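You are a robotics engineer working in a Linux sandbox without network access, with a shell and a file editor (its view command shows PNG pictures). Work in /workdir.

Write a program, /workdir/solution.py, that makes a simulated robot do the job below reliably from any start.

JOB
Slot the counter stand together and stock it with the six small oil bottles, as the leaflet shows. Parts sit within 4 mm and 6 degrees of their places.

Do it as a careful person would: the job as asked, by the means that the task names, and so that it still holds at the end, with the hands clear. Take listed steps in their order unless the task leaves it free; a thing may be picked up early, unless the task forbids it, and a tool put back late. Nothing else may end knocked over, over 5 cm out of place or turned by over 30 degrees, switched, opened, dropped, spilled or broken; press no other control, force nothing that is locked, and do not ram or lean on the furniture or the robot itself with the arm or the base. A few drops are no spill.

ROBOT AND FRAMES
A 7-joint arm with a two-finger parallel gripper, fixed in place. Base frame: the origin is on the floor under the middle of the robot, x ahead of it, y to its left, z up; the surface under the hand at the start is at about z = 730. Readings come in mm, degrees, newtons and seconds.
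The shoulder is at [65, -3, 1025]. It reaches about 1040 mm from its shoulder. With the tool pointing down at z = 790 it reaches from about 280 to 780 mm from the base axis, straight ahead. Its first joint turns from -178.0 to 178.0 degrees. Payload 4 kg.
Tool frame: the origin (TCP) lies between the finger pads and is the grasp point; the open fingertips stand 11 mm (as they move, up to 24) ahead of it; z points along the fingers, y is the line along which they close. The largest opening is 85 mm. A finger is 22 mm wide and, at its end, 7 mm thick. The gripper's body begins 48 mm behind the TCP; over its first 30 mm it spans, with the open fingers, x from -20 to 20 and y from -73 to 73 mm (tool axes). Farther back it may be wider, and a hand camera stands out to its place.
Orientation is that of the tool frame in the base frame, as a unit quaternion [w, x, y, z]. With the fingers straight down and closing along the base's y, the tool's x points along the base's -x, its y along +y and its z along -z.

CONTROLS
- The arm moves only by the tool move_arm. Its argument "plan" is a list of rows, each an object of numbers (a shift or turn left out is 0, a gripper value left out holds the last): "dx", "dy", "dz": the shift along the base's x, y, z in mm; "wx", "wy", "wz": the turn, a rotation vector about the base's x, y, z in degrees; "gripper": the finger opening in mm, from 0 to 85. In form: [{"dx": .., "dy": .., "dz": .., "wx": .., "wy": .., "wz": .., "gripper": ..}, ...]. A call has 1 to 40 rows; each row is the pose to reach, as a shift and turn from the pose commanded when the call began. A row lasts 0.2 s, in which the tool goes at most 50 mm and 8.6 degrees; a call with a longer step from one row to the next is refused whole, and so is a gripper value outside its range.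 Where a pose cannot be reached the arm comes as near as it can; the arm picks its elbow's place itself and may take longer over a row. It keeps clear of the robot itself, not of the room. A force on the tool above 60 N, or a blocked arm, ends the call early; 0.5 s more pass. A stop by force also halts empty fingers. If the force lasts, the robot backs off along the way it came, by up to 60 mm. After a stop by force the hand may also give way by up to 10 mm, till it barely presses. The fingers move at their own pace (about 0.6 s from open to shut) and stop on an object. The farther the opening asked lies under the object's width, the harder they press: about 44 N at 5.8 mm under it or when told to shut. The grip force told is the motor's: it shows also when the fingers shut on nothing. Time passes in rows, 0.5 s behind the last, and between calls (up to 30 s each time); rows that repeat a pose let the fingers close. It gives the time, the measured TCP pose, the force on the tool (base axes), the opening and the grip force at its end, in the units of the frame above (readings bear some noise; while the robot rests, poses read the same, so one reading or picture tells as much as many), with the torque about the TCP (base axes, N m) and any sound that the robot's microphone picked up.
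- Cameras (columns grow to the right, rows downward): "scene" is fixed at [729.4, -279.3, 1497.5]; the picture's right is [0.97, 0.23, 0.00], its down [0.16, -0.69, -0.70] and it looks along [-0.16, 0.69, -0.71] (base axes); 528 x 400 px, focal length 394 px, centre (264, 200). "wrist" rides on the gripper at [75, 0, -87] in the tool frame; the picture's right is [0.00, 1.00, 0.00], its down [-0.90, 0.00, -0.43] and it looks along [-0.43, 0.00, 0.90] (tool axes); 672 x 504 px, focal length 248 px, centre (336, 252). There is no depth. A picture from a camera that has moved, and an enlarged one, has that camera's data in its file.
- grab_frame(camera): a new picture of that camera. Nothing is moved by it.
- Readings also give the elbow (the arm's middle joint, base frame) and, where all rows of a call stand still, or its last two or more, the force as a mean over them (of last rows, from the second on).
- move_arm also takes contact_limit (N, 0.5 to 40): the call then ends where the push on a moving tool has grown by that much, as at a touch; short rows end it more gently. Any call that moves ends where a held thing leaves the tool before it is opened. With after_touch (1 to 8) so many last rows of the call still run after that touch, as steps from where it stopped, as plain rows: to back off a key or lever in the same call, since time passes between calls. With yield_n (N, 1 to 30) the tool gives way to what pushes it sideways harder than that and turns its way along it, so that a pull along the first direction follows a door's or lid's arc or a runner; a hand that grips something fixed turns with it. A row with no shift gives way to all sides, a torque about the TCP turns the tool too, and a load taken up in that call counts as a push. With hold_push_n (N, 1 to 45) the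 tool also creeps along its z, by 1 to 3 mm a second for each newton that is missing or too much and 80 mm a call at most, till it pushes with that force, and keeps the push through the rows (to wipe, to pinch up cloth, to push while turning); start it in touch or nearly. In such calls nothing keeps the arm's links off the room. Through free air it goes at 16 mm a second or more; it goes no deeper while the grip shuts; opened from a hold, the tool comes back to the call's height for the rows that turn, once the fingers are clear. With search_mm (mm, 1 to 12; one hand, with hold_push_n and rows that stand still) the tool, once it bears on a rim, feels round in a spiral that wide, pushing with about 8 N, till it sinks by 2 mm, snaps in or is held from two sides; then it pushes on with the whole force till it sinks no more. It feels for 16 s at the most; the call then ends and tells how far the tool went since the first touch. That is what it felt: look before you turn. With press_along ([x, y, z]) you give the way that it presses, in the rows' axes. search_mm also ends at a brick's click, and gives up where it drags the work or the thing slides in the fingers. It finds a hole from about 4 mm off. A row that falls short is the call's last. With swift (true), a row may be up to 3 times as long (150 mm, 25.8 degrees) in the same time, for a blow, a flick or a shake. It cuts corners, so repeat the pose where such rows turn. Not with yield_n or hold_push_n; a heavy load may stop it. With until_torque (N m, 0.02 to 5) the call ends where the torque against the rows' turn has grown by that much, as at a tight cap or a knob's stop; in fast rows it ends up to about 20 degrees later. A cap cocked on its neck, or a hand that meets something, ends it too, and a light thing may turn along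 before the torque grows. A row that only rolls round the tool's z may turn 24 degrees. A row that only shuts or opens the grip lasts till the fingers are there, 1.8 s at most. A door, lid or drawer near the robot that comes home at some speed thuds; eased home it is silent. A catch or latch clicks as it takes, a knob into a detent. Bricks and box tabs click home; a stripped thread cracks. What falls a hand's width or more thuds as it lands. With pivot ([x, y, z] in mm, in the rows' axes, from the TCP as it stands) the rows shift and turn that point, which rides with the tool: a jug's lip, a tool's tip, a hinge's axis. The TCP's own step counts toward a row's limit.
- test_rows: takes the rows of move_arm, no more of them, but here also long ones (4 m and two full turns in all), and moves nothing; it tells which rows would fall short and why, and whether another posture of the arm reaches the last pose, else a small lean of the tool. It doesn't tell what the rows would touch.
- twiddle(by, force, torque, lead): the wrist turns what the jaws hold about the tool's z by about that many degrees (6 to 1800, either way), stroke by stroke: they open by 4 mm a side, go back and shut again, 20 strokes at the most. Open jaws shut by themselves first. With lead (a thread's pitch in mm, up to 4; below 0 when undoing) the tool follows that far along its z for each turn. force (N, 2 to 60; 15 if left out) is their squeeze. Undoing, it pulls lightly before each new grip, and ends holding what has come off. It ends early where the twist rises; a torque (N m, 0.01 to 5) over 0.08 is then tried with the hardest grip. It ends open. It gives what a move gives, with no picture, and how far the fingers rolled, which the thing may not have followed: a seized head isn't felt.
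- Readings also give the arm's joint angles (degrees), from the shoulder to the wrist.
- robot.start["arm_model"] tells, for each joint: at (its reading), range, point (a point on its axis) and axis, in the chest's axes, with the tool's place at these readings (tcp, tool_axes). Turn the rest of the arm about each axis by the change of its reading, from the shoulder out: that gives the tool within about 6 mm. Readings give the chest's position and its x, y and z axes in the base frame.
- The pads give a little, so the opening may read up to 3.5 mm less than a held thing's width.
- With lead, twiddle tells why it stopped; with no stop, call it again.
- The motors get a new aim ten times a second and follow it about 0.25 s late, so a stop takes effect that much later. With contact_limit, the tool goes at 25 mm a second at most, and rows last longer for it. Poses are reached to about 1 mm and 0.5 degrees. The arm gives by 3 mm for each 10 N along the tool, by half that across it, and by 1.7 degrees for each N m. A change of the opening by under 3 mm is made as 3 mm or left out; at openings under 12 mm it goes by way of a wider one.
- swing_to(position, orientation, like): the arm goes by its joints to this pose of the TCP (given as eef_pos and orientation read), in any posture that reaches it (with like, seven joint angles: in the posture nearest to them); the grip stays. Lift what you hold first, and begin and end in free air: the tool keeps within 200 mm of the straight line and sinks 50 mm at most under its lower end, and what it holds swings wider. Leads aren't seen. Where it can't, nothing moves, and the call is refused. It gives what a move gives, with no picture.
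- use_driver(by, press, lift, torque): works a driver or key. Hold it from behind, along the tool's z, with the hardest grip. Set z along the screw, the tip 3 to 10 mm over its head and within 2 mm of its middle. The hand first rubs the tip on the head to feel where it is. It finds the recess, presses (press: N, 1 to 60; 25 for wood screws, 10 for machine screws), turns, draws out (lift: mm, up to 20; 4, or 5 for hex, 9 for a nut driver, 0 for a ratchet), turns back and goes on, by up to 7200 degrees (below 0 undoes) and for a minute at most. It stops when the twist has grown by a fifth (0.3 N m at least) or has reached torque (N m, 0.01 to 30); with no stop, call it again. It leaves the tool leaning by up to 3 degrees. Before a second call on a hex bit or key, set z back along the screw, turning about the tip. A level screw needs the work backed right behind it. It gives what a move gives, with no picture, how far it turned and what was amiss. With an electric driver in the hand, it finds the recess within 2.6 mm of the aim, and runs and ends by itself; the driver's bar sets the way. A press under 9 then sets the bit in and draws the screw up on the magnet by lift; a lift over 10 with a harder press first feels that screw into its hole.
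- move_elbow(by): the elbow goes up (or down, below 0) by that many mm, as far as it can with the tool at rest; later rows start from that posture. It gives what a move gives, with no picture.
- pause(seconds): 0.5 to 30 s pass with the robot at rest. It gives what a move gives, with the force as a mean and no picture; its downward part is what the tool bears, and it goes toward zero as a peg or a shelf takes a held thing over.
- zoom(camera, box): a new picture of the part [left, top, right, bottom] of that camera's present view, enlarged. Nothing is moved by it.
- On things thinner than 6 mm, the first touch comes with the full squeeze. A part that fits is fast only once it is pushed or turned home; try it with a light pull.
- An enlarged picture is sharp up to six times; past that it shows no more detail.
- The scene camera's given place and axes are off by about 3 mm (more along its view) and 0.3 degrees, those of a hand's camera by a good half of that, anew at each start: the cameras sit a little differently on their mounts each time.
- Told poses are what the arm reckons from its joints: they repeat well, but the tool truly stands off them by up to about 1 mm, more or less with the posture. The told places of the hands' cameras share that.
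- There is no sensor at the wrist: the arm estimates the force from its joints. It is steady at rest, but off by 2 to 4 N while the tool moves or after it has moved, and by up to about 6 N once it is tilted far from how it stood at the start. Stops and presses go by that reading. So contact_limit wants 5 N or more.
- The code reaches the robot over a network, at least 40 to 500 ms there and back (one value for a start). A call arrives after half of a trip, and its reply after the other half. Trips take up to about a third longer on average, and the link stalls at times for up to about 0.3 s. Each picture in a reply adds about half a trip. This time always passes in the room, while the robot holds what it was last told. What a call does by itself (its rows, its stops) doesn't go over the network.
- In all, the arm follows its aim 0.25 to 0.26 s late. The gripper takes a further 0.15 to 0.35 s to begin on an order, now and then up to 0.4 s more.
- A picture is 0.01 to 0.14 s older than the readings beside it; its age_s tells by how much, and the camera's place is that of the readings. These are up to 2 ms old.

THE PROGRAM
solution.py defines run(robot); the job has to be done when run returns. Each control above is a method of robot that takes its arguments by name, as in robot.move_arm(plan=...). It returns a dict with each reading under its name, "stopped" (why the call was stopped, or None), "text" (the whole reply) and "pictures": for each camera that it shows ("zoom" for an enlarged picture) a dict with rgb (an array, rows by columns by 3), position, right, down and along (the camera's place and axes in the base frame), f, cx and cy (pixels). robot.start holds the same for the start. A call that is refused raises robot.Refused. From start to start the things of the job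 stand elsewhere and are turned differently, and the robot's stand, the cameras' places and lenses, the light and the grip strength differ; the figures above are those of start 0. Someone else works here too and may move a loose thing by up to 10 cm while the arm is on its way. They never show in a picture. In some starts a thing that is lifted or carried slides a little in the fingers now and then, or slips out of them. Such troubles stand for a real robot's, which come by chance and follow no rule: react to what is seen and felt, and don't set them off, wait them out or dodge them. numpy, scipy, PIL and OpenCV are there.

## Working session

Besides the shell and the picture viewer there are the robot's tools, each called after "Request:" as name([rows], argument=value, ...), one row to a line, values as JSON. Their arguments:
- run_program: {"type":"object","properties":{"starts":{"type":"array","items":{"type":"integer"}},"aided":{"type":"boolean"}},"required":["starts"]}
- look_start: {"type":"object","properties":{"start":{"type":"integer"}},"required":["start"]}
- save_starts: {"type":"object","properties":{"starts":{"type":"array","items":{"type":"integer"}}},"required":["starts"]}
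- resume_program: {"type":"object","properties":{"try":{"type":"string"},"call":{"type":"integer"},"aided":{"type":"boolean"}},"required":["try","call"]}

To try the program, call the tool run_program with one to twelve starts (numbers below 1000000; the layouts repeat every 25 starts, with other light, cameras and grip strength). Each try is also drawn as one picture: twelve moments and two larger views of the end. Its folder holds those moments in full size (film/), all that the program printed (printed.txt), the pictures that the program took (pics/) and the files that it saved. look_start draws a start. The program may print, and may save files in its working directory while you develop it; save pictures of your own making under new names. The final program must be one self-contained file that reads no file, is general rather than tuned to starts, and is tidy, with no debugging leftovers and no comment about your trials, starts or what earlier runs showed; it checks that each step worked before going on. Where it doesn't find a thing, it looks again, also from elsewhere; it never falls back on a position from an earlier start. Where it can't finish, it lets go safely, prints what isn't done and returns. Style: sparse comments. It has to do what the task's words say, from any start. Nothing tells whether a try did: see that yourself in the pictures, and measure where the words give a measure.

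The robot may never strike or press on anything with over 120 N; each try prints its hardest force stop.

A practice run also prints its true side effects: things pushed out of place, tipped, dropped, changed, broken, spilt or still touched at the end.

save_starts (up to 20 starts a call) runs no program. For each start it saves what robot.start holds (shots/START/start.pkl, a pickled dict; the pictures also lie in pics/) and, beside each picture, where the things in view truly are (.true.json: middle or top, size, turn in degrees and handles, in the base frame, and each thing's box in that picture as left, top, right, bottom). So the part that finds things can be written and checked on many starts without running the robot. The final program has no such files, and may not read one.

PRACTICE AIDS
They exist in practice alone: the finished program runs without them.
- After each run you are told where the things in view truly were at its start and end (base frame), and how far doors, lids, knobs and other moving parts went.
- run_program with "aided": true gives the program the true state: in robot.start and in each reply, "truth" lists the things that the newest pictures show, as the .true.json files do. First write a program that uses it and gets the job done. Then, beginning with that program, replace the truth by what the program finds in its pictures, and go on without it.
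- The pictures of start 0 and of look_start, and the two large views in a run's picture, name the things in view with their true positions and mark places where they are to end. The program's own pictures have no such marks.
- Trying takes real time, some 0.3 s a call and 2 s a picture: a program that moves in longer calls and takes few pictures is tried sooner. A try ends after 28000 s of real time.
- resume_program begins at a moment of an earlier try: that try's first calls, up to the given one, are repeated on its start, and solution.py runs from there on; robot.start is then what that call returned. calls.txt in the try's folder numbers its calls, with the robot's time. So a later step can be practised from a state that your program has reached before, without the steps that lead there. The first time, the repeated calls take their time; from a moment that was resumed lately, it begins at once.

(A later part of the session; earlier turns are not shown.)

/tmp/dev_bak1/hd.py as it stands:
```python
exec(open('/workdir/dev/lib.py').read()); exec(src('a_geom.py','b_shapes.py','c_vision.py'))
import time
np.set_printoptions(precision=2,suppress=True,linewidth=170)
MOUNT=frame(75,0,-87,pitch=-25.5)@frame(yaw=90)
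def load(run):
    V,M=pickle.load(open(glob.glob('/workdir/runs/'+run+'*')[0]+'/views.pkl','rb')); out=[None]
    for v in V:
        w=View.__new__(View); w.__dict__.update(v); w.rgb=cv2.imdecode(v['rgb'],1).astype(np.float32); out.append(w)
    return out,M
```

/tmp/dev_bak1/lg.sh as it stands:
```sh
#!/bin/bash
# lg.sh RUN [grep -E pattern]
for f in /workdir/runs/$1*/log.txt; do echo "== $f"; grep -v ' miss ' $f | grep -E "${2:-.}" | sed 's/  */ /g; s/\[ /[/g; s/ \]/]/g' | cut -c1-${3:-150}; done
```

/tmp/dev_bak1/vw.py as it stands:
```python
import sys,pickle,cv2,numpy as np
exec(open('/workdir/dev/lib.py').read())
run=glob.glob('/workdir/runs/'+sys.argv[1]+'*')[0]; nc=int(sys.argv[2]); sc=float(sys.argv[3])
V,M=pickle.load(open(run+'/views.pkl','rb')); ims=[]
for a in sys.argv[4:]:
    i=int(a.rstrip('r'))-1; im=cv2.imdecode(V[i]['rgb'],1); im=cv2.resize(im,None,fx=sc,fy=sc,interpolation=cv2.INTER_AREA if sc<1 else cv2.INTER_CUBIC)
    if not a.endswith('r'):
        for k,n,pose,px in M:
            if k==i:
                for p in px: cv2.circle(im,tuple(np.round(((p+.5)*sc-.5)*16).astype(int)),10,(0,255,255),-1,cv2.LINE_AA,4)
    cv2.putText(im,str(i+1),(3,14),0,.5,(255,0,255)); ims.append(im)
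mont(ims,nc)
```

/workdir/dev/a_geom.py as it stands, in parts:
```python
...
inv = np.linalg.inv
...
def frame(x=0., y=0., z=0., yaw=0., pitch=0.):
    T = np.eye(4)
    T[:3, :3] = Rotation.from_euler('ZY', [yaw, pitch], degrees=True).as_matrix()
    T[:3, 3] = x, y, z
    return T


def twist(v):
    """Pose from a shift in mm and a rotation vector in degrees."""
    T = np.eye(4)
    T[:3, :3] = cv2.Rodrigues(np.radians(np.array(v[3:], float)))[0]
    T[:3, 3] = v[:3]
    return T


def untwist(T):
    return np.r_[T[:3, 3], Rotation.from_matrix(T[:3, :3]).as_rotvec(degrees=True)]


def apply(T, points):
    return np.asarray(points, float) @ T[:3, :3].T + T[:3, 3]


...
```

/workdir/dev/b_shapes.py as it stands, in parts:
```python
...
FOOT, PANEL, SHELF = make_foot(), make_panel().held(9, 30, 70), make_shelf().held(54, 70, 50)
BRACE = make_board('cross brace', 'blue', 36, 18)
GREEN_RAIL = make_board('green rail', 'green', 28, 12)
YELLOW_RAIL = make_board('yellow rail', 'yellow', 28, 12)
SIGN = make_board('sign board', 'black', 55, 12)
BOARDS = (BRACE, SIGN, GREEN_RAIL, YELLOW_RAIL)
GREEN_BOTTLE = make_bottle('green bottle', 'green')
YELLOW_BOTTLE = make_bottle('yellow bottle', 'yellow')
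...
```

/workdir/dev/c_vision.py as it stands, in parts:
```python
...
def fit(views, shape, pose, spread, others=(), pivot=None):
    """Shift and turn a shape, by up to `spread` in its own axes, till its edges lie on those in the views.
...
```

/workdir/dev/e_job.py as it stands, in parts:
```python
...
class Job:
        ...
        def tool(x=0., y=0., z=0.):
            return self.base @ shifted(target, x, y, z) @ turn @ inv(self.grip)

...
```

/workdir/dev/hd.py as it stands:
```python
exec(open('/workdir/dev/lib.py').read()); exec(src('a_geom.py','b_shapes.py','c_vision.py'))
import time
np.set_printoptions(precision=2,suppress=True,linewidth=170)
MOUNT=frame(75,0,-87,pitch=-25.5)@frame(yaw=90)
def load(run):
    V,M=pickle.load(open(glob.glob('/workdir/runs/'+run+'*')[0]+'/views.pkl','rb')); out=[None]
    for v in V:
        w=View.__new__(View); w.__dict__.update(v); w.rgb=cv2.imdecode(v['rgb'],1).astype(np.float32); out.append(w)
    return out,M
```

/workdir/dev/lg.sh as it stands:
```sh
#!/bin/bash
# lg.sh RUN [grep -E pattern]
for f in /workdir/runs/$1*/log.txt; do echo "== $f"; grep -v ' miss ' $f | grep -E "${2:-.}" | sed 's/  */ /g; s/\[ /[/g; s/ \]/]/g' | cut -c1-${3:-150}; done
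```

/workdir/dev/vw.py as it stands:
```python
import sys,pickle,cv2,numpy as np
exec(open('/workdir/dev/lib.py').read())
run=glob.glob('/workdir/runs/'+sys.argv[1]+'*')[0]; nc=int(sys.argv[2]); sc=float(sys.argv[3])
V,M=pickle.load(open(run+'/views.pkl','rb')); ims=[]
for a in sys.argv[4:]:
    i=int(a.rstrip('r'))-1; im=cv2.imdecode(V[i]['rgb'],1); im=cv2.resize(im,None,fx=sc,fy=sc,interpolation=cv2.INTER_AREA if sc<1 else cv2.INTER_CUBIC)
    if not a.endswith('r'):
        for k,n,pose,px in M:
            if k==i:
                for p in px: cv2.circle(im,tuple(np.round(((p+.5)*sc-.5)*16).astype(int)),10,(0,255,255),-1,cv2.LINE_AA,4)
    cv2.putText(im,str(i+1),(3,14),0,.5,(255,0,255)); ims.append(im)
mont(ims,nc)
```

Request:
run_program(starts=[0,7], aided=true)

```text
start 0: the program ran to its end; ended at 540 s after 272 calls; force stops 0; side effects: none; picture: runs/015_start0/film.png
truly, at the start (base frame, mm): stand foot middle [587.0, 397.0, 740.0], turned -54.0 degrees; side panel middle [444.0, 526.0, 845.0], turned -34.0 degrees; side panel middle [686.0, 240.0, 845.0], turned -55.0 degrees; cross brace middle [410.0, 549.0, 760.0], turned 56.0 degrees; yellow price rail middle [375.0, 573.0, 756.0], turned 56.0 degrees; green price rail middle [734.0, 171.0, 756.0], turned 35.0 degrees; sign board middle [710.0, 206.0, 769.0], turned 35.0 degrees; bottle shelf middle [330.0, 312.0, 736.0], turned -54.0 degrees; small palm oil bottle middle [219.0, 440.0, 788.0], turned 34.0 degrees; small palm oil bottle middle [343.0, 675.0, 788.0], turned 120.0 degrees; small palm oil bottle middle [278.0, 570.0, 788.0], turned 38.0 degrees; bottle shelf middle [520.0, 136.0, 736.0], turned -40.0 degrees; small coconut oil bottle middle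 [715.0, 55.0, 788.0], turned -65.0 degrees; small coconut oil bottle middle [880.0, 211.0, 788.0], turned 133.0 degrees; small coconut oil bottle middle [614.0, 17.0, 788.0], turned -113.0 degrees; pan rest middle [98.0, 622.0, 807.0], turned -135.0 degrees
truly, at the end (base frame, mm): stand foot middle [512.0, 352.0, 740.0], turned -53.0 degrees; side panel middle [456.0, 428.0, 842.0], turned -54.0 degrees; side panel middle [568.0, 276.0, 842.0], turned -53.0 degrees; cross brace middle [410.0, 549.0, 760.0], turned 56.0 degrees; yellow price rail middle [375.0, 573.0, 756.0], turned 56.0 degrees; green price rail middle [734.0, 171.0, 756.0], turned 35.0 degrees; sign board middle [710.0, 206.0, 769.0], turned 36.0 degrees; bottle shelf middle [330.0, 312.0, 736.0], turned -54.0 degrees; small palm oil bottle middle [219.0, 440.0, 788.0], turned 34.0 degrees; small palm oil bottle middle [343.0, 675.0, 788.0], turned 120.0 degrees; small palm oil bottle middle [278.0, 570.0, 788.0], turned 38.0 degrees; bottle shelf middle [520.0, 136.0, 736.0], turned -40.0 degrees; small coconut oil bottle middle [715.0, 55.0, 788.0], turned -65.0 degrees; small coconut oil bottle middle [880.0, 211.0, 788.0], turned 133.0 degrees; small coconut oil bottle middle [614.0, 17.0, 788.0], turned -113.0 degrees
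Not done: the cross brace was not found
['[14|48] TROUBLE the stand is not where it was None', '[23|77] TROUBLE no way to hold the side panel None', '[59|185] TROUBLE the cross brace was not found None', '[68|214] TROUBLE the cross brace was not found None', '[77|243] TROUBLE the cross brace was not found None', '[86|272] TROUBLE the cross brace was not found None'] 2 done
views 86 time 539.9 cpu 139

start 7: the program ran to its end; ended at 521 s after 272 calls; force stops 0; side effects: none; picture: runs/015_start7/film.png
truly, at the start (base frame, mm): stand foot middle [558.0, 303.0, 740.0], turned -44.0 degrees; side panel middle [414.0, 405.0, 845.0], turned -51.0 degrees; side panel middle [637.0, 101.0, 845.0], turned -61.0 degrees; cross brace middle [387.0, 438.0, 760.0], turned 39.0 degrees; yellow price rail middle [360.0, 470.0, 756.0], turned 39.0 degrees; green price rail middle [677.0, 28.0, 756.0], turned 29.0 degrees; sign board middle [657.0, 65.0, 769.0], turned 29.0 degrees; bottle shelf middle [312.0, 231.0, 736.0], turned -44.0 degrees; small palm oil bottle middle [262.0, 481.0, 788.0], turned 52.0 degrees; small palm oil bottle middle [195.0, 536.0, 788.0], turned -48.0 degrees; small palm oil bottle middle [449.0, 206.0, 788.0], turned -116.0 degrees; bottle shelf middle [560.0, -86.0, 736.0], turned -48.0 degrees; small coconut oil bottle middle [780.0, 171.0, 788.0], turned 132.0 degrees; small coconut oil bottle middle [678.0, -79.0, 788.0], turned 131.0 degrees; small coconut oil bottle middle [829.0, 95.0, 788.0], turned -54.0 degrees; board holder middle [657.0, 65.0, 742.0], turned -61.0 degrees
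truly, at the end (base frame, mm): stand foot middle [558.0, 303.0, 740.0], turned -44.0 degrees; side panel middle [494.0, 364.0, 842.0], turned -44.0 degrees; side panel middle [631.0, 233.0, 842.0], turned -44.0 degrees; cross brace middle [587.0, 330.0, 788.0], turned 136.0 degrees; yellow price rail middle [360.0, 470.0, 756.0], turned 39.0 degrees; green price rail middle [677.0, 28.0, 756.0], turned 29.0 degrees; sign board middle [657.0, 65.0, 769.0], turned 29.0 degrees; bottle shelf middle [315.0, 231.0, 736.0], turned -42.0 degrees; small palm oil bottle middle [262.0, 481.0, 788.0], turned 52.0 degrees; small palm oil bottle middle [195.0, 536.0, 788.0], turned -48.0 degrees; small palm oil bottle middle [449.0, 206.0, 788.0], turned -116.0 degrees; bottle shelf middle [560.0, -86.0, 736.0], turned -48.0 degrees; small coconut oil bottle middle [780.0, 171.0, 788.0], turned 132.0 degrees; small coconut oil bottle middle [678.0, -79.0, 788.0], turned 131.0 degrees; board holder middle [387.0, 438.0, 742.0], turned -51.0 degrees; pan rest middle [63.0, 516.0, 807.0], turned -135.0 degrees
lies side panel [494.0, 364.0, 842.0] 4
lies side panel [631.0, 233.0, 842.0] 4
Not done: a part slipped out of the fingers
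['[33|119] TROUBLE the stand is not where it was None', '[43|152] TROUBLE the shelf is not where it was None', '[52|181] TROUBLE no way to hold the shelf None', "[65|224] TROUBLE the shelf is not seen in the fingers ('shelf', array([525.07, 268.45, 813", "[76|269] TROUBLE a part slipped out of the fingers ('shelf', array([318.73, 232.2 , 850.  "] 3 done
views 76 time 517.6 cpu 67
```

```bash
cd /workdir && dev/lg.sh 015_start0 '.' 140 | grep -v -E 'fingers|found (green|yellow|shelf)' | head -60;  dev/lg.sh 015_start7 '.' 140 | grep -v -E 'fingers|found ' | head -80
```

```text
== /workdir/runs/015_start0/log.txt
[0|2] swing [63.6, 16.1, 1.0, 79.3, -0.4, 84.6, 0.8] [-0. 0.24 0.1 0.1 0.06 -0.21]
[2|8] found foot 1.51 [588.13 393.26] 126 err [3.7 -1.3 0.] tilt 0
[7|23] lens [-0.13 -2.35 2.2 0.07 0. 0.1 -2.76 -2.22 -0.06] 0.977456647398844
[12|38] stand [0.05 -0.47 0. 0. 0. -0.01] 0.95
[12|38] found side panel 1.59 [445.37 525.74] 56 err [-0.6 1.3 -0.5] tilt 0
[12|38] found side panel 1.46 [686.76 239.41] 35 err [-0.3 0.9 -0.5] tilt 0
[12|38] found cross brace 1.74 [410.43 548.96] 56 err [-0.2 0.4 0.] tilt 0
[12|38] found sign board 1.4 [710.94 205.34] 36 err [-0.4 1.1 -0.5] tilt 0
[12|38] stock 0 missing
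[12|38] pull 94.0 [-83.21 -38.73 0.]
[13|42] stand [-0.39 0.11 0. 0. 0. 0.01] 1.0
[14|48] stand [-0.16 3.59 0. 0. 0. 0.06] 0.37
[14|48] TROUBLE the stand is not where it was None
[14|50] swing [40.9, 13.3, 1.7, 83.1, -0.5, 83.5, 0.7] [-0.12 0.25 -0.28 0.07 0.15 -0.01]
[19|65] stand [1.13 3.42 0. 0. 0. 0.09] 0.5
[19|65] stand [-6.95 3.64 0. 0. 0. 0.4] 0.92
[19|65] found side panel 1.56 [445.27 525.69] 56 err [-0.5 1.2 -0.5] tilt 0
[19|65] found side panel 0.87 [466.04 515.94] 72 err [2.8 24.1 -0.5] tilt 0
[23|77] stand [-0.01 -0.21 0. 0. 0. -0.02] 0.93
[23|77] stock 3 missing
[23|77] TROUBLE no way to hold the side panel None
[23|79] swing [-11.7, 29.0, -0.9, 59.8, 0.7, 91.0, -0.1] [0.07 0.63 -0.2 -0.21 0.25 -0.11]
[28|94] stand [-0.14 0.26 0. 0. 0. 0.03] 0.96
[28|94] found side panel 1.5 [445.29 525.69] 56 err [-0.5 1.2 -0.5] tilt 0
[28|94] found side panel 1.44 [686.65 239.35] 35 err [-0.2 0.9 -0.5] tilt 0
[32|106] stand [0.12 -0.16 0. 0. 0. -0.03] 0.94
[32|106] stock 2 missing
[32|106] pick side panel [2. 0. 81.56] lean 26
[33|110] sight [0.59 0.1 0. 0. 0. 0.1] 1.0 err [-1. 1.1 -0.5] tilt 0
[34|114] sight [-0.45 0.21 0. 0. 0. -0.02] 1.0 err [-0.6 0.9 -0.5] tilt 0
[34|115] width 9.2 [0.7 -0.6 0.1] 43.9
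[36|120] in hand wide [-0.03 0.04 0.31 -0.03 0.34 -0.09] err [-0.5 0.8 -0.4] tilt 0
[36|120] in hand [0.11 0.03 -0.34 -0.04 0.21 -0.08] 1.0
[37|121] stand [-0.14 0.07 0. 0. 0. 0.04] 0.99
[37|123] pushed 0 0 15 [0.11 0.06 9.6 0.16 -0.12 -0.13] [0.2 -0.8 -0.2] [-0.03, -0.01, 0.1]
[39|127] in hand wide [0.03 0.02 -0.05 0.02 0.15 -0.06] err [-1.2 0.5 -0.1] tilt 0
[39|127] in hand [0.03 0.02 -0.07 0.02 0.18 -0.06] 1.0
[40|128] stand [-0.12 0.1 0. 0. 0. -0.03] 0.99
[40|130] pushed 1.2 0.7 15 [0.23 -0.18 9.43 0.07 -0.05 0.17] [-0.1 0.2 -0.4] [-0.2, -0.06, -0.01]
[42|134] in hand wide [-0.02 0.01 0.04 0.03 0.1 -0.08] err [-0.9 -0. 0.7] tilt 1
[42|134] in hand [-0.02 0.01 0.04 0.03 0.11 -0.07] 1.0
[43|135] stand [0.17 0.17 0. 0. 0. 0.04] 0.99
[43|137] pushed -1.2 -0.7 15 [-0.12 0.48 9.21 -0.12 0.12 0.01] [0.3 -1.3 0.3] [-0.12, -0.09, 0.21]
[45|141] in hand wide [0.03 -0.03 -0.04 -0.04 0.01 0.02] err [-1.4 0.9 -0.1] tilt 0
[45|141] in hand [0.02 -0.03 -0.02 -0.04 -0.04 0.02] 1.0
[46|142] stand [0.06 0.01 0. 0. 0. -0.01] 0.99
[46|144] pushed 2.4 -0.7 15 [-0.01 -2.21 11.51 -0.12 -0.16 0.05] [0. 0.3 -0.5] [0.01, -0.1, -0.12]
[48|148] in hand wide [0.06 0.06 0.1 -0.09 0.37 -0.04] err [-1. 0.6 0.] tilt 1
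[48|148] in hand [0.06 0.08 0.11 -0.09 0.36 -0.06] 1.0
[49|149] stand [-0.25 -0.13 0. 0. 0. 0.05] 0.98
[49|151] pushed -2.4 0.7 15 [1.05 2.7 11.69 0.33 -0.09 -0.16] [-0.5 0.2 -0.5] [0.0, -0.22, 0.05]
[51|155] in hand wide [0.08 -0. 0.2 0.05 0.27 -0.04] err [-0.8 0.8 0.7] tilt 0
[51|155] in hand [0.08 -0. 0.2 0.05 0.27 -0.04] 1.0
[52|156] stand [0.13 -0.3 0. 0. 0. -0.01] 0.99
[52|158] pushed 0 0 24.0 [-0.64 -0.96 -0.36 -0.25 -0.14 -0.04] [-2.2 0.7 1.1] [0.22, -0.47, 0.07]
[53|163] stand [0.24 -0.02 0. 0. 0. -0.01] 0.92
[53|163] sits side panel [-0.43 -0.12 0.26 0.24 0.19 -0.08] 0.86 err [-0.4 0.4 0.5] tilt 0
[53|163] pick side panel [2. 0. 81.56] lean 26
[54|167] sight [0.36 0.02 0. 0. 0. 0.18] 0.98 err [-0.5 0.9 -0.5] tilt 0
== /workdir/runs/015_start7/log.txt
[0|2] swing [-0.9, 12.0, 0.6, 84.8, 0.1, 83.1, 0.2] [-0.02 -0.03 0.4 -0.23 0.12 -0.08]
[7|24] lens [0.54 1.03 3.11 0.06 0.18 0.11 -0.82 -0.83 0.01] 0.9498249708284714
[12|39] stand [0.4 -0.02 0. 0. 0. -0.15] 0.94
[12|39] stock 0 missing
[12|39] pick side panel [2. 0. 81.56] lean 26
[13|43] sight [-0.76 0.54 0. 0. 0. -0.03] 1.0 err [1.4 -1.2 -0.5] tilt 0
[14|47] sight [-0.1 0.07 0. 0. 0. -0.04] 1.0 err [1.5 -1.3 -0.5] tilt 0
[14|48] width 9.2 [-0.9 1.9 -0.6] 28.4
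[16|53] in hand wide [-0.05 0.03 -0.62 -0.01 0.2 -0.23] err [0.9 -1.1 -0.2] tilt 0
[16|53] in hand [-0.04 0.03 -0.64 -0.02 0.19 -0.23] 0.99
[17|54] stand [-0.63 -1.09 0. 0. 0. 0.12] 1.0
[17|56] pushed 0 0 15 [-0.24 0.08 8.76 0.08 0.04 0.14] [-0.9 1.6 1.3] [-0.34, -0.06, -0.23]
[17|58] pushed 1.2 0 15 [1.39 -1.11 11.35 -0.11 -0.37 -0.34] [-1.8 1.7 0.3] [-0.36, -0.16, -0.3]
[19|62] in hand wide [-0.02 0.01 0.34 -0.1 0.56 -0.16] err [1.8 -1.4 1.1] tilt 1
[19|62] in hand [-0.02 0.01 0.35 -0.1 0.57 -0.16] 0.99
[20|63] stand [0.25 -0.04 0. 0. 0. -0.01] 1.0
[20|65] pushed -1.2 -0.7 15 [-0.16 0.26 -0.53 -0.25 -0.47 0.07] [0.7 1.8 2.2] [-0.37, -0.07, -0.02]
[21|70] stand [0.11 0.88 0. 0. 0. 0.16] 0.95
[21|70] sits side panel [-0.71 0.13 1.18 0. -0.06 0.12] 0.87 err [-0.5 -0.5 0.5] tilt 0
[21|70] pick side panel [2. 0. 81.56] lean 26
[22|74] sight [-0.75 0.57 0. 0. 0. 0.02] 0.99 err [1.5 -1.7 -0.5] tilt 0
[23|78] sight [-0.11 0.17 0. 0. 0. -0.02] 0.97 err [1.6 -1.8 -0.5] tilt 0
[23|79] width 8.8 [-0.8 2.5 0.9] 28.2
[25|84] in hand wide [-1.65 0.51 -0.95 -0.21 2.02 -0.03] err [0.6 -0.4 -0.2] tilt 0
[25|84] in hand [0.11 0.62 -0.97 -0.25 0.21 -0.17] 0.99
[26|85] stand [-0.42 -0.84 0. 0. 0. -0.07] 0.76
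[26|87] pushed 0 0 15 [0.22 0.14 -0.83 -0.04 -0.11 -0.09] [-0.3 2. 2.] [-0.44, 0.03, -0.16]
[27|92] stand [0.71 0.53 0. 0. 0. -0.08] 0.91
[27|92] sits side panel [-0.79 0. 1.32 -0.01 -0.01 0.09] 0.87 err [-0.4 -0.5 0.5] tilt 0
[27|92] sits side panel [-0.71 -0.14 1.6 0.11 -0.07 -0.15] 0.9 err [0.4 -0.8 0.5] tilt 0
[27|92] pick cross brace [-4. 0. 36.22] lean 16
[28|96] sight [1.07 0.88 0. 0. 0. -0.14] 0.98 err [-0.1 -0.8 0.] tilt 0
[29|100] sight [-0.62 0.14 0. 0. 0. -0.] 0.98 err [0.6 -0.9 0.] tilt 0
[29|101] width 6.0 [-0.4 0.1 0.4] 28.0
[29|102] bearers [-0.07 -0.8 1.33] [0.32 -0.76 1.65]
[31|106] in hand wide [0.68 0.56 -2.09 -0.05 -0.38 -0.43] err [-1.6 -0. -0.6] tilt 0
[31|106] in hand [0. 0.57 -2. 0. 0. -0.43] 0.99
[32|107] stand [-0.15 -0.49 0. 0. 0. -0.09] 0.93
[32|109] pushed 0 0 15 [-0.02 -0. 14.94 0.11 0.25 0.04] [-0.3 -0.7 -1.5] [-0.2, -0.02, -0.18]
[32|111] pushed 1.2 0 15 [-1.11 -0.32 1.67 -0.2 -0.24 0.11] [1.2 1.1 1.6] [-0.27, 0.2, 0.11]
[32|112] pushed 1.1111909889117166 0.31640248518363734 22.5 [-1.04 -0.42 1.47 -0.14 -0.36 -0.04] [1.1 0.8 2.3] [-0.27, 0.09, 0.05]
[32|113] trued 1.1613674244187222 1.1769274096659985 [1.9 -1.1 2.1]
[32|114] trued 1.1769274096659985 1.0358030813054957 [2.9 -1.4 1.9]
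[33|119] stand [0.23 0.63 0. 0. 0. 0.03] 0.39
[33|119] TROUBLE the stand is not where it was None
[33|121] swing [24.9, 16.2, -1.0, 79.1, 0.2, 84.7, 0.0] [0.03 -0.04 -0.5 0.11 0.03 0.01]
[38|136] stand [0.77 0.66 0. 0. 0. 0.1] 0.57
[42|148] stand [0.24 -0.08 0. 0. 0. 0.] 0.54
[42|148] stock 2 missing
[42|148] pick shelf [0. 0. 23.23] lean 6
[43|152] sight [0.09 0.65 0. 0. 0. 0.15] 0.48 err [57. 0.6 0.] tilt 0
[43|152] TROUBLE the shelf is not where it was None
[43|154] swing [-5.4, 20.7, 0.5, 72.7, -0.4, 86.4, 0.5] [0.3 -0.06 -0.35 0.24 0.22 -0.14]
[48|169] stand [-0.2 0.17 0. 0. 0. 0.02] 0.58
[52|181] stand [0.12 -0.05 0. 0. 0. -0.01] 0.53
[52|181] stock 0 missing
[52|181] TROUBLE no way to hold the shelf None
[52|183] swing [-18.4, 29.3, 1.0, 59.3, -0.5, 91.3, 0.6] [0.02 0.39 0.25 0.02 0.11 -0.09]
[57|198] stand [-0.18 -0.13 0. 0. 0. -0.] 0.58
[61|210] stand [0.1 0.12 0. 0. 0. 0.] 0.55
[61|210] stock 0 missing
[61|210] pick shelf [0. 0. 23.23] lean 6
[62|214] sight [-0.34 0.47 0. 0. 0. -0.46] 0.89 err [0.7 1.2 0.] tilt 0
[63|218] sight [-0.03 0.07 0. 0. 0. -0.] 0.76 err [0.7 1.2 0.] tilt 0
[63|219] width 54.0 [0.2 1.8 0.9] 28.7
[63|220] bearers [0.06 -0.79 1.31] [0.11 -0.76 1.56]
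[65|224] in hand wide [0.61 0.17 -5.9 0.23 -0.98 0.18] err [1. 1.7 -1.9] tilt 0
[65|224] in hand [-0.01 -0.03 -6.36 0.04 0.91 -0.21] 0.36
[65|231] swing [39.1, 12.2, -4.3, 84.5, 1.1, 83.3, -0.8] [-0.73 -0.19 0.39 -0.11 -0.04 -0.1]
[70|246] stand [-0.01 0.08 0. 0. 0. 0.01] 0.58
[74|258] stand [0.2 0. 0. 0. 0. 0.02] 0.52
[74|258] stock 1 missing
[74|258] pick shelf [0. 0. 23.23] lean 6
[75|262] sight [-0.26 0.55 0. 0. 0. -0.27] 0.91 err [0.9 0.5 0.] tilt 0
[76|266] sight [0.04 0.07 0. 0. 0. -0.03] 0.78 err [0.8 0.4 0.] tilt 0
[76|267] width 54.0 [0.4 2.5 0.6] 29.0
[76|268] bearers [0.06 -0.79 1.31] [0.11 -0.76 1.56]
[76|272] LIES side panel [494.0, 364.0, 842.0] -44.0 4
[76|272] LIES side panel [631.0, 233.0, 842.0] -44.0 4
```

```bash
cd /workdir && python dev/vw.py 015_start7 3 0.75 33 62 63 64 65 43; dev/lg.sh 015_start7 'found|stock' 110 | sed -n '14,80p' | cut -c1-75 | paste - - | column -t -s$'\t' | cut -c1-170
```

```text
bash: column: command not found
```

View /tmp/m.png

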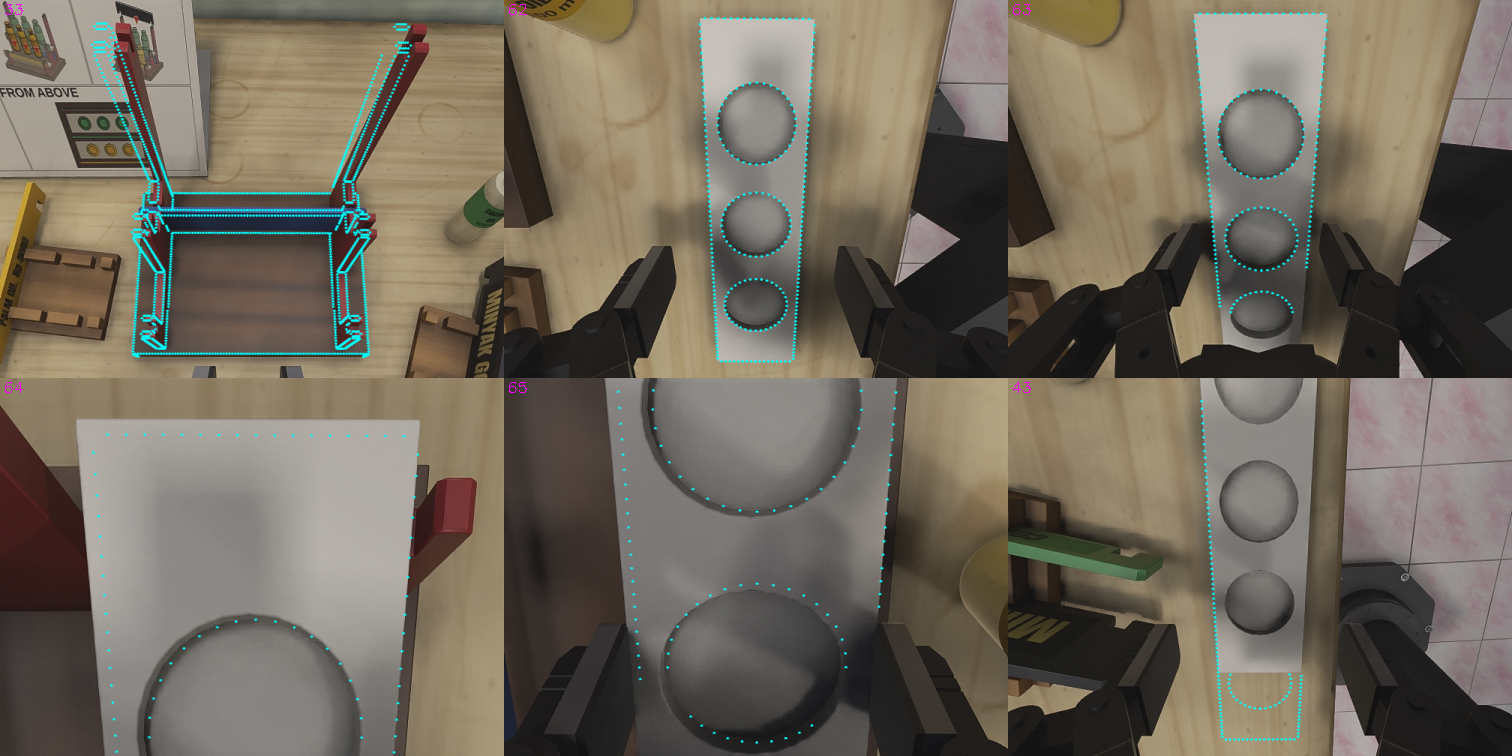

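```bash
cd /workdir && dev/lg.sh 015_start7 'found|stock' 75 | sed -n '16,42p'; dev/lg.sh 015_start0 'found|stock' 75 | sed -n '17,47p'; python dev/vw.py 015_start0 3 0.7 15r 16r 17r 18r 19r 20r
```

```text
[12|39] found yellow bottle 1.51 [448.06 206.17] 0 err [0.9 -0.2 0.2] tilt 
[12|39] stock 0 missing
[38|136] found yellow rail 1.37 [359.51 469.77] 39 err [0.5 -0.1 0.] tilt 0
[38|136] found shelf 1.65 [558.94 -86.82] 132 err [-0.1 -1.3 0.] tilt 0
[38|136] found shelf 1.02 [520.65 -44.63] 132 err [-57.1 -1.4 0.] tilt 0
[38|136] found green bottle 1.72 [677.14 -79.59] 0 err [0.9 0.6 0.2] tilt 0
[38|136] found green bottle 1.67 [779.23 171.13] 0 err [0.8 -0.1 0.2] tilt 
[38|136] found green bottle 1.57 [828.04 94.91] 0 err [1. 0.1 0.2] tilt 0
[38|136] found yellow bottle 1.62 [261.16 481.] 0 err [0.8 -0. 0.2] tilt 0
[38|136] found yellow bottle 1.61 [193.61 536.14] 0 err [1.4 -0.1 0.2] tilt
[38|136] found yellow bottle 1.3 [447.95 205.76] 0 err [1.1 0.2 0.2] tilt 0
[42|148] stock 2 missing
[48|169] found sign board 1.15 [655.2 64.64] 29 err [1.7 -0.6 -0.5] tilt 0
[48|169] found yellow rail 1.08 [369.59 478.13] 39 err [-12.6 -0.2 0.] tilt
[48|169] found shelf 1.68 [559.19 -86.6] 132 err [-0.1 -1. 0.] tilt 0
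[48|169] found shelf 1.43 [310.62 230.05] 136 err [-0.3 -1.6 0.] tilt 0
[48|169] found green bottle 1.71 [677.29 -79.46] 0 err [0.7 0.5 0.2] tilt 0
[48|169] found green bottle 1.68 [779.46 171.24] 0 err [0.5 -0.2 0.2] tilt 
[48|169] found green bottle 1.6 [828.2 95.05] 0 err [0.8 -0.1 0.2] tilt 0
[48|169] found yellow bottle 1.67 [193.8 536.29] 0 err [1.2 -0.3 0.2] tilt 
[48|169] found yellow bottle 1.56 [261.34 481.1] 0 err [0.7 -0.1 0.2] tilt 
[48|169] found yellow bottle 1.19 [468.06 216.96] 0 err [-19.1 -11. 0.2] ti
[52|181] found green rail 1.36 [676.67 28.25] 29 err [0.2 -0.4 0.] tilt 0
[52|181] stock 0 missing
[57|198] found sign board 1.1 [655.25 64.76] 29 err [1.6 -0.6 -0.5] tilt 0
[57|198] found shelf 1.69 [559.03 -86.47] 132 err [-0.3 -1. 0.] tilt 0
[57|198] found shelf 1.44 [310.55 230.05] 136 err [-0.4 -1.7 0.] tilt 0
[12|38] stock 0 missing
[19|65] found side panel 1.56 [445.27 525.69] 56 err [-0.5 1.2 -0.5] tilt 0
[19|65] found side panel 0.87 [466.04 515.94] 72 err [2.8 24.1 -0.5] tilt 0
[19|65] found yellow rail 1.33 [375.38 572.43] 56 err [0.3 0.6 0.] tilt 0
[19|65] found shelf 1.57 [330.89 310.73] 126 err [1.6 -0. 0.] tilt 0
[19|65] found shelf 1.54 [519.99 135.44] 140 err [0.4 -0.4 0.] tilt 0
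[19|65] found green bottle 1.64 [715.95 54.46] 0 err [-1. 0.5 0.2] tilt 0
[19|65] found green bottle 1.6 [615.24 16.39] 0 err [-1.2 0.6 0.2] tilt 0
[19|65] found green bottle 1.48 [880.84 211.12] 0 err [-0.8 -0.1 0.2] tilt 
[19|65] found yellow bottle 1.68 [277.65 570.41] 0 err [0.4 -0.4 0.2] tilt 
[19|65] found yellow bottle 1.67 [343.82 674.57] 0 err [-0.8 0.4 0.2] tilt 
[19|65] found yellow bottle 1.6 [219.45 438.89] 0 err [-0.5 1.1 0.2] tilt 0
[23|77] stock 3 missing
[28|94] found side panel 1.5 [445.29 525.69] 56 err [-0.5 1.2 -0.5] tilt 0
[28|94] found side panel 1.44 [686.65 239.35] 35 err [-0.2 0.9 -0.5] tilt 0
[28|94] found yellow rail 1.29 [375.41 572.48] 56 err [0.2 0.6 0.] tilt 0
[28|94] found shelf 1.58 [330.84 310.97] 126 err [1.3 0.1 0.] tilt 0
[28|94] found shelf 1.58 [520.07 135.57] 140 err [0.3 -0.3 0.] tilt 0
[28|94] found green bottle 1.61 [715.84 54.66] 0 err [-0.8 0.3 0.2] tilt 0
[28|94] found green bottle 1.57 [615.17 16.55] 0 err [-1.2 0.5 0.2] tilt 0
[28|94] found green bottle 1.54 [880.81 211.19] 0 err [-0.8 -0.2 0.2] tilt 
[28|94] found yellow bottle 1.73 [278.08 570.27] 0 err [-0.1 -0.3 0.2] tilt
[28|94] found yellow bottle 1.69 [219.62 439.06] 0 err [-0.6 0.9 0.2] tilt 
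[28|94] found yellow bottle 1.68 [343.9 674.6] 0 err [-0.9 0.4 0.2] tilt 0
[32|106] found green rail 1.22 [735.46 171.11] 35 err [-1.3 0.8 0.] tilt 0
[32|106] stock 2 missing
[59|185] TROUBLE the cross brace was not found None
[64|202] found sign board 1.26 [710.66 204.95] 36 err [0.1 1.2 -0.5] tilt 0
[64|202] found yellow rail 1.27 [375.42 572.24] 56 err [0.4 0.8 0.] tilt 0
[64|202] found shelf 1.44 [520.56 134.8] 140 err [1.2 -0.6 0.] tilt 0
[64|202] found shelf 0.97 [1041.19 526.45] 135 err [94.5 644.3 0.] tilt 0
```

View /tmp/m.png

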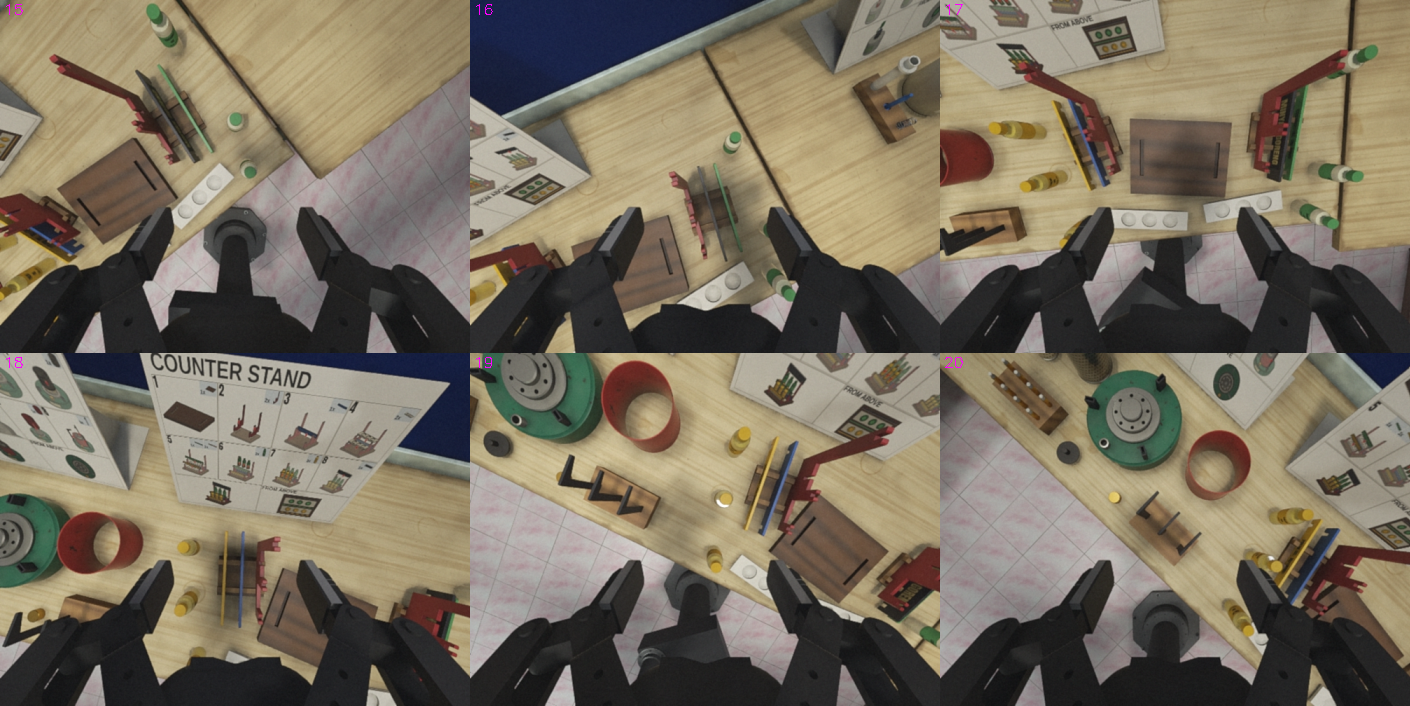

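```bash
cd /workdir && cat > dev/t_fit.py <<'E'
# in-hand fits from perturbed starts
exec(open('/workdir/dev/hd.py').read())
SH={s.name:s for s in (PANEL,SHELF,BRACE,SIGN,GREEN_RAIL,YELLOW_RAIL,GREEN_BOTTLE,YELLOW_BOTTLE)}
rng=np.random.default_rng(0); res={}
t0=time.time(); n=0
for run in sys.argv[1:]:
    V,M=load(run); groups={}
    for i,name,pose,px in M:
        v=V[i+1]
        if v.held==name: groups.setdefault(pose.tobytes(),(name,pose,[]))[2].append(i+1)
    for name,pose,ids in groups.values():
        sh=SH[name]; views=[V[i] for i in ids]; tool=views[0].told@inv(MOUNT); g=views[0].grip
        part=tool@g; pivot=apply(inv(g),(0,0,12)); P=frame(*pivot)
        spread=((0,1.5,9,0,0,1) if sh in BOARDS else (.3,1.5,9,1,3,0) if sh.rounds else (2,1.5,9,1,6,1))
        outs=[]
        for k in range(6):
            d=rng.uniform(-.55,.55,6)*spread*(k>0)
            p,s=fit(views,sh,part@P@twist(d)@inv(P),spread,pivot=pivot); n+=1
            outs.append(np.r_[untwist(inv(part@P)@p@P),s])
        outs=np.array(outs); med=np.median(outs,0); bad=(np.abs(outs-med)[:,[2,4]].max(1)>1.).sum()
        res.setdefault(name,[]).append(bad)
        if bad or med[6]<.7 or abs(med[2])>1.3: print(run,ids,name,'bad',bad,'med',med,'z',outs[:,2].round(1))
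print({k:(sum(v),6*len(v)) for k,v in res.items()},round((time.time()-t0)/n,2),'s/fit')
E
python dev/t_fit.py 013_start2 013_start4 015_start7 012_start1 2>&1 | cut -c1-150
```

```text
013_start2 [23, 24] side panel bad 2 med [ 0.29  0.07 -0.43  0.01  0.17  0.06  1.  ] z [-0.3 -0.4 -0.5 -4.8 -0.1 -4.7]
013_start2 [25, 26] side panel bad 2 med [ 0.12 -0.08 -0.55  0.    0.18 -0.    1.  ] z [-0.4 -4.6 -0.4 -0.6 -5.2 -0.5]
013_start2 [39, 40] shelf bad 3 med [ 0.21 -0.44  0.04  0.11  0.1   0.09  0.74] z [ 0.   0.   0.  -1.1  3.7 -5. ]
013_start2 [41, 42] shelf bad 1 med [ 0.02  0.05  0.18  0.07  0.11 -0.06  0.93] z [ 0.2  0.2 -0.1 -0.4  0.2  0.2]
013_start2 [47, 48] shelf bad 2 med [ 0.21 -0.52  0.42  0.01  0.3   0.21  0.95] z [0.4 0.2 0.3 0.4 0.4 0.4]
013_start2 [55, 56] green rail bad 2 med [ 0.    0.02 -1.08  0.    0.   -0.16  1.  ] z [-1.1  1.9 -1.1 -1.2 -1.1  1.9]
013_start2 [63, 64] yellow rail bad 0 med [-0.   -0.4   1.77 -0.   -0.    0.12  1.  ] z [1.8 1.8 1.8 1.8 1.7 1.8]
013_start2 [65, 66] yellow rail bad 2 med [-0.    0.14  1.85 -0.    0.   -0.14  1.  ] z [1.9 0.3 1.9 0.1 1.9 1.8]
013_start2 [81, 82] green bottle bad 0 med [-0.1   0.29 -1.47 -0.16  0.49  0.    0.86] z [-1.4 -1.5 -1.4 -1.7 -1.6 -1.3]
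013_start2 [89, 90] green bottle bad 2 med [ 0.08 -0.01  1.99  0.04 -0.02 -0.    0.82] z [ 2.4  2.  -0.   2.   2.4 -0. ]
013_start2 [97, 98] yellow bottle bad 1 med [-0.18  0.03  1.45  0.07 -0.13  0.    0.88] z [1.1 2.7 1.2 2.1 1.6 1.3]
013_start2 [113, 114] yellow bottle bad 0 med [-0.07 -0.41 -4.59  0.59 -0.21  0.    0.99] z [-4.6 -4.7 -3.9 -4.4 -4.7 -4.6]
013_start2 [116, 117] yellow bottle bad 0 med [-0.04 -0.65 -4.2   0.11  0.   -0.    1.  ] z [-4.2 -4.4 -4.2 -4.1 -3.9 -4.3]
013_start2 [119, 120] yellow bottle bad 0 med [-0.04 -0.56 -4.17 -0.11  0.13 -0.    0.98] z [-4.1 -4.3 -4.  -3.8 -4.3 -4.3]
013_start2 [122, 123] yellow bottle bad 0 med [ 0.01 -0.54 -4.34 -0.2   0.16  0.    0.99] z [-4.4 -4.3 -4.3 -4.6 -4.1 -4.2]
013_start2 [125, 126] yellow bottle bad 0 med [-0.02 -0.66 -4.57 -0.04  0.1   0.    0.96] z [-4.4 -4.7 -4.5 -4.8 -4.6 -4.1]
013_start2 [128, 129] yellow bottle bad 0 med [ 0.06 -0.7  -4.62  0.18  0.11  0.    0.96] z [-4.6 -4.6 -3.7 -4.7 -4.7 -4.5]
013_start4 [15, 16] side panel bad 2 med [ 0.03  0.06  1.36  0.08  0.47 -0.05  1.  ] z [ 1.3  1.4  1.3  2.7  1.5 -0.2]
013_start4 [17, 18] side panel bad 2 med [ 0.31 -0.04 -3.58 -0.06  2.4  -0.16  1.  ] z [-3.4 -3.7 -3.9 -2.  -3.8 -1.8]
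013_start4 [23, 24] side panel bad 1 med [-0.08  0.28  0.07 -0.16  0.4  -0.1   1.  ] z [ 0.1  0.1  0.8 -0.4  0.  -3. ]
013_start4 [31, 32] cross brace bad 1 med [ 0.    0.62 -1.02  0.    0.   -0.24  1.  ] z [-1.  -1.  -1.  -1.  -1.   2.1]
013_start4 [39, 40] shelf bad 2 med [-0.01  0.17  0.73 -0.05  0.29 -0.15  0.72] z [ 0.7  0.7 -0.3 -4.1  0.7  0.8]
013_start4 [47, 48] shelf bad 1 med [ 0.07 -0.01  0.66 -0.1   0.45 -0.03  0.95] z [ 0.7  0.7 -1.6  0.6  0.6  0.7]
015_start7 [18, 19] side panel bad 1 med [-0.01  0.02  0.3  -0.09  0.58 -0.16  0.99] z [ 0.3  0.3  0.1  0.5 -7.2  0.3]
015_start7 [64, 65] shelf bad 3 med [ 0.14  0.78 -2.98 -0.02  0.57 -0.09  0.65] z [-5.6 -2.  -2.  -4.  -2.  -7.2]
012_start1 [16] side panel bad 1 med [ 0.27  0.31 -3.78 -0.07  2.15 -0.09  0.97] z [-3.8 -3.2 -3.8 -3.8 -1.6 -3.8]
012_start1 [26] cross brace bad 0 med [ 0.   -0.23 -1.43  0.   -0.   -0.    1.  ] z [-1.4 -1.4 -1.5 -1.4 -1.4 -1.5]
012_start1 [28] cross brace bad 2 med [-0.   -0.06 -3.34  0.    0.   -0.01  0.97] z [-0.2 -3.3 -3.4 -3.3 -0.2 -3.3]
012_start1 [33] shelf bad 1 med [-0.24 -0.19  0.51 -0.02 -0.45  0.01  0.89] z [0.5 0.5 1.1 0.5 0.5 0.5]
012_start1 [38] shelf bad 1 med [-0.01  0.01 -0.06 -0.3   0.3   0.05  0.83] z [-0.1 -0.1 -0.1 -0.1  0.1  1.1]
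012_start1 [43] green rail bad 0 med [ 0.    0.56 -1.7  -0.   -0.    0.35  0.99] z [-1.7 -1.7 -1.7 -1.7 -1.7 -1.7]
012_start1 [48] yellow rail bad 1 med [ 0.    0.59 -1.55 -0.   -0.   -0.11  1.  ] z [-1.5 -1.6 -1.5 -1.6 -1.6  2. ]
012_start1 [53] green bottle bad 1 med [-0.06  0.46  0.23  0.02 -0.37  0.    0.65] z [ 0.6 -0.   0.   0.3  1.1  0.2]
012_start1 [58] green bottle bad 1 med [-0.04 -0.29 -0.27  0.1   0.09 -0.    0.98] z [-0.2 -0.3 -0.2 -0.6 -0.3  2.9]
{'side panel': (np.int64(11), 78), 'cross brace': (np.int64(3), 42), 'shelf': (np.int64(14), 60), 'green rail': (np.int64(2), 18), 'yellow rail': (np.
```

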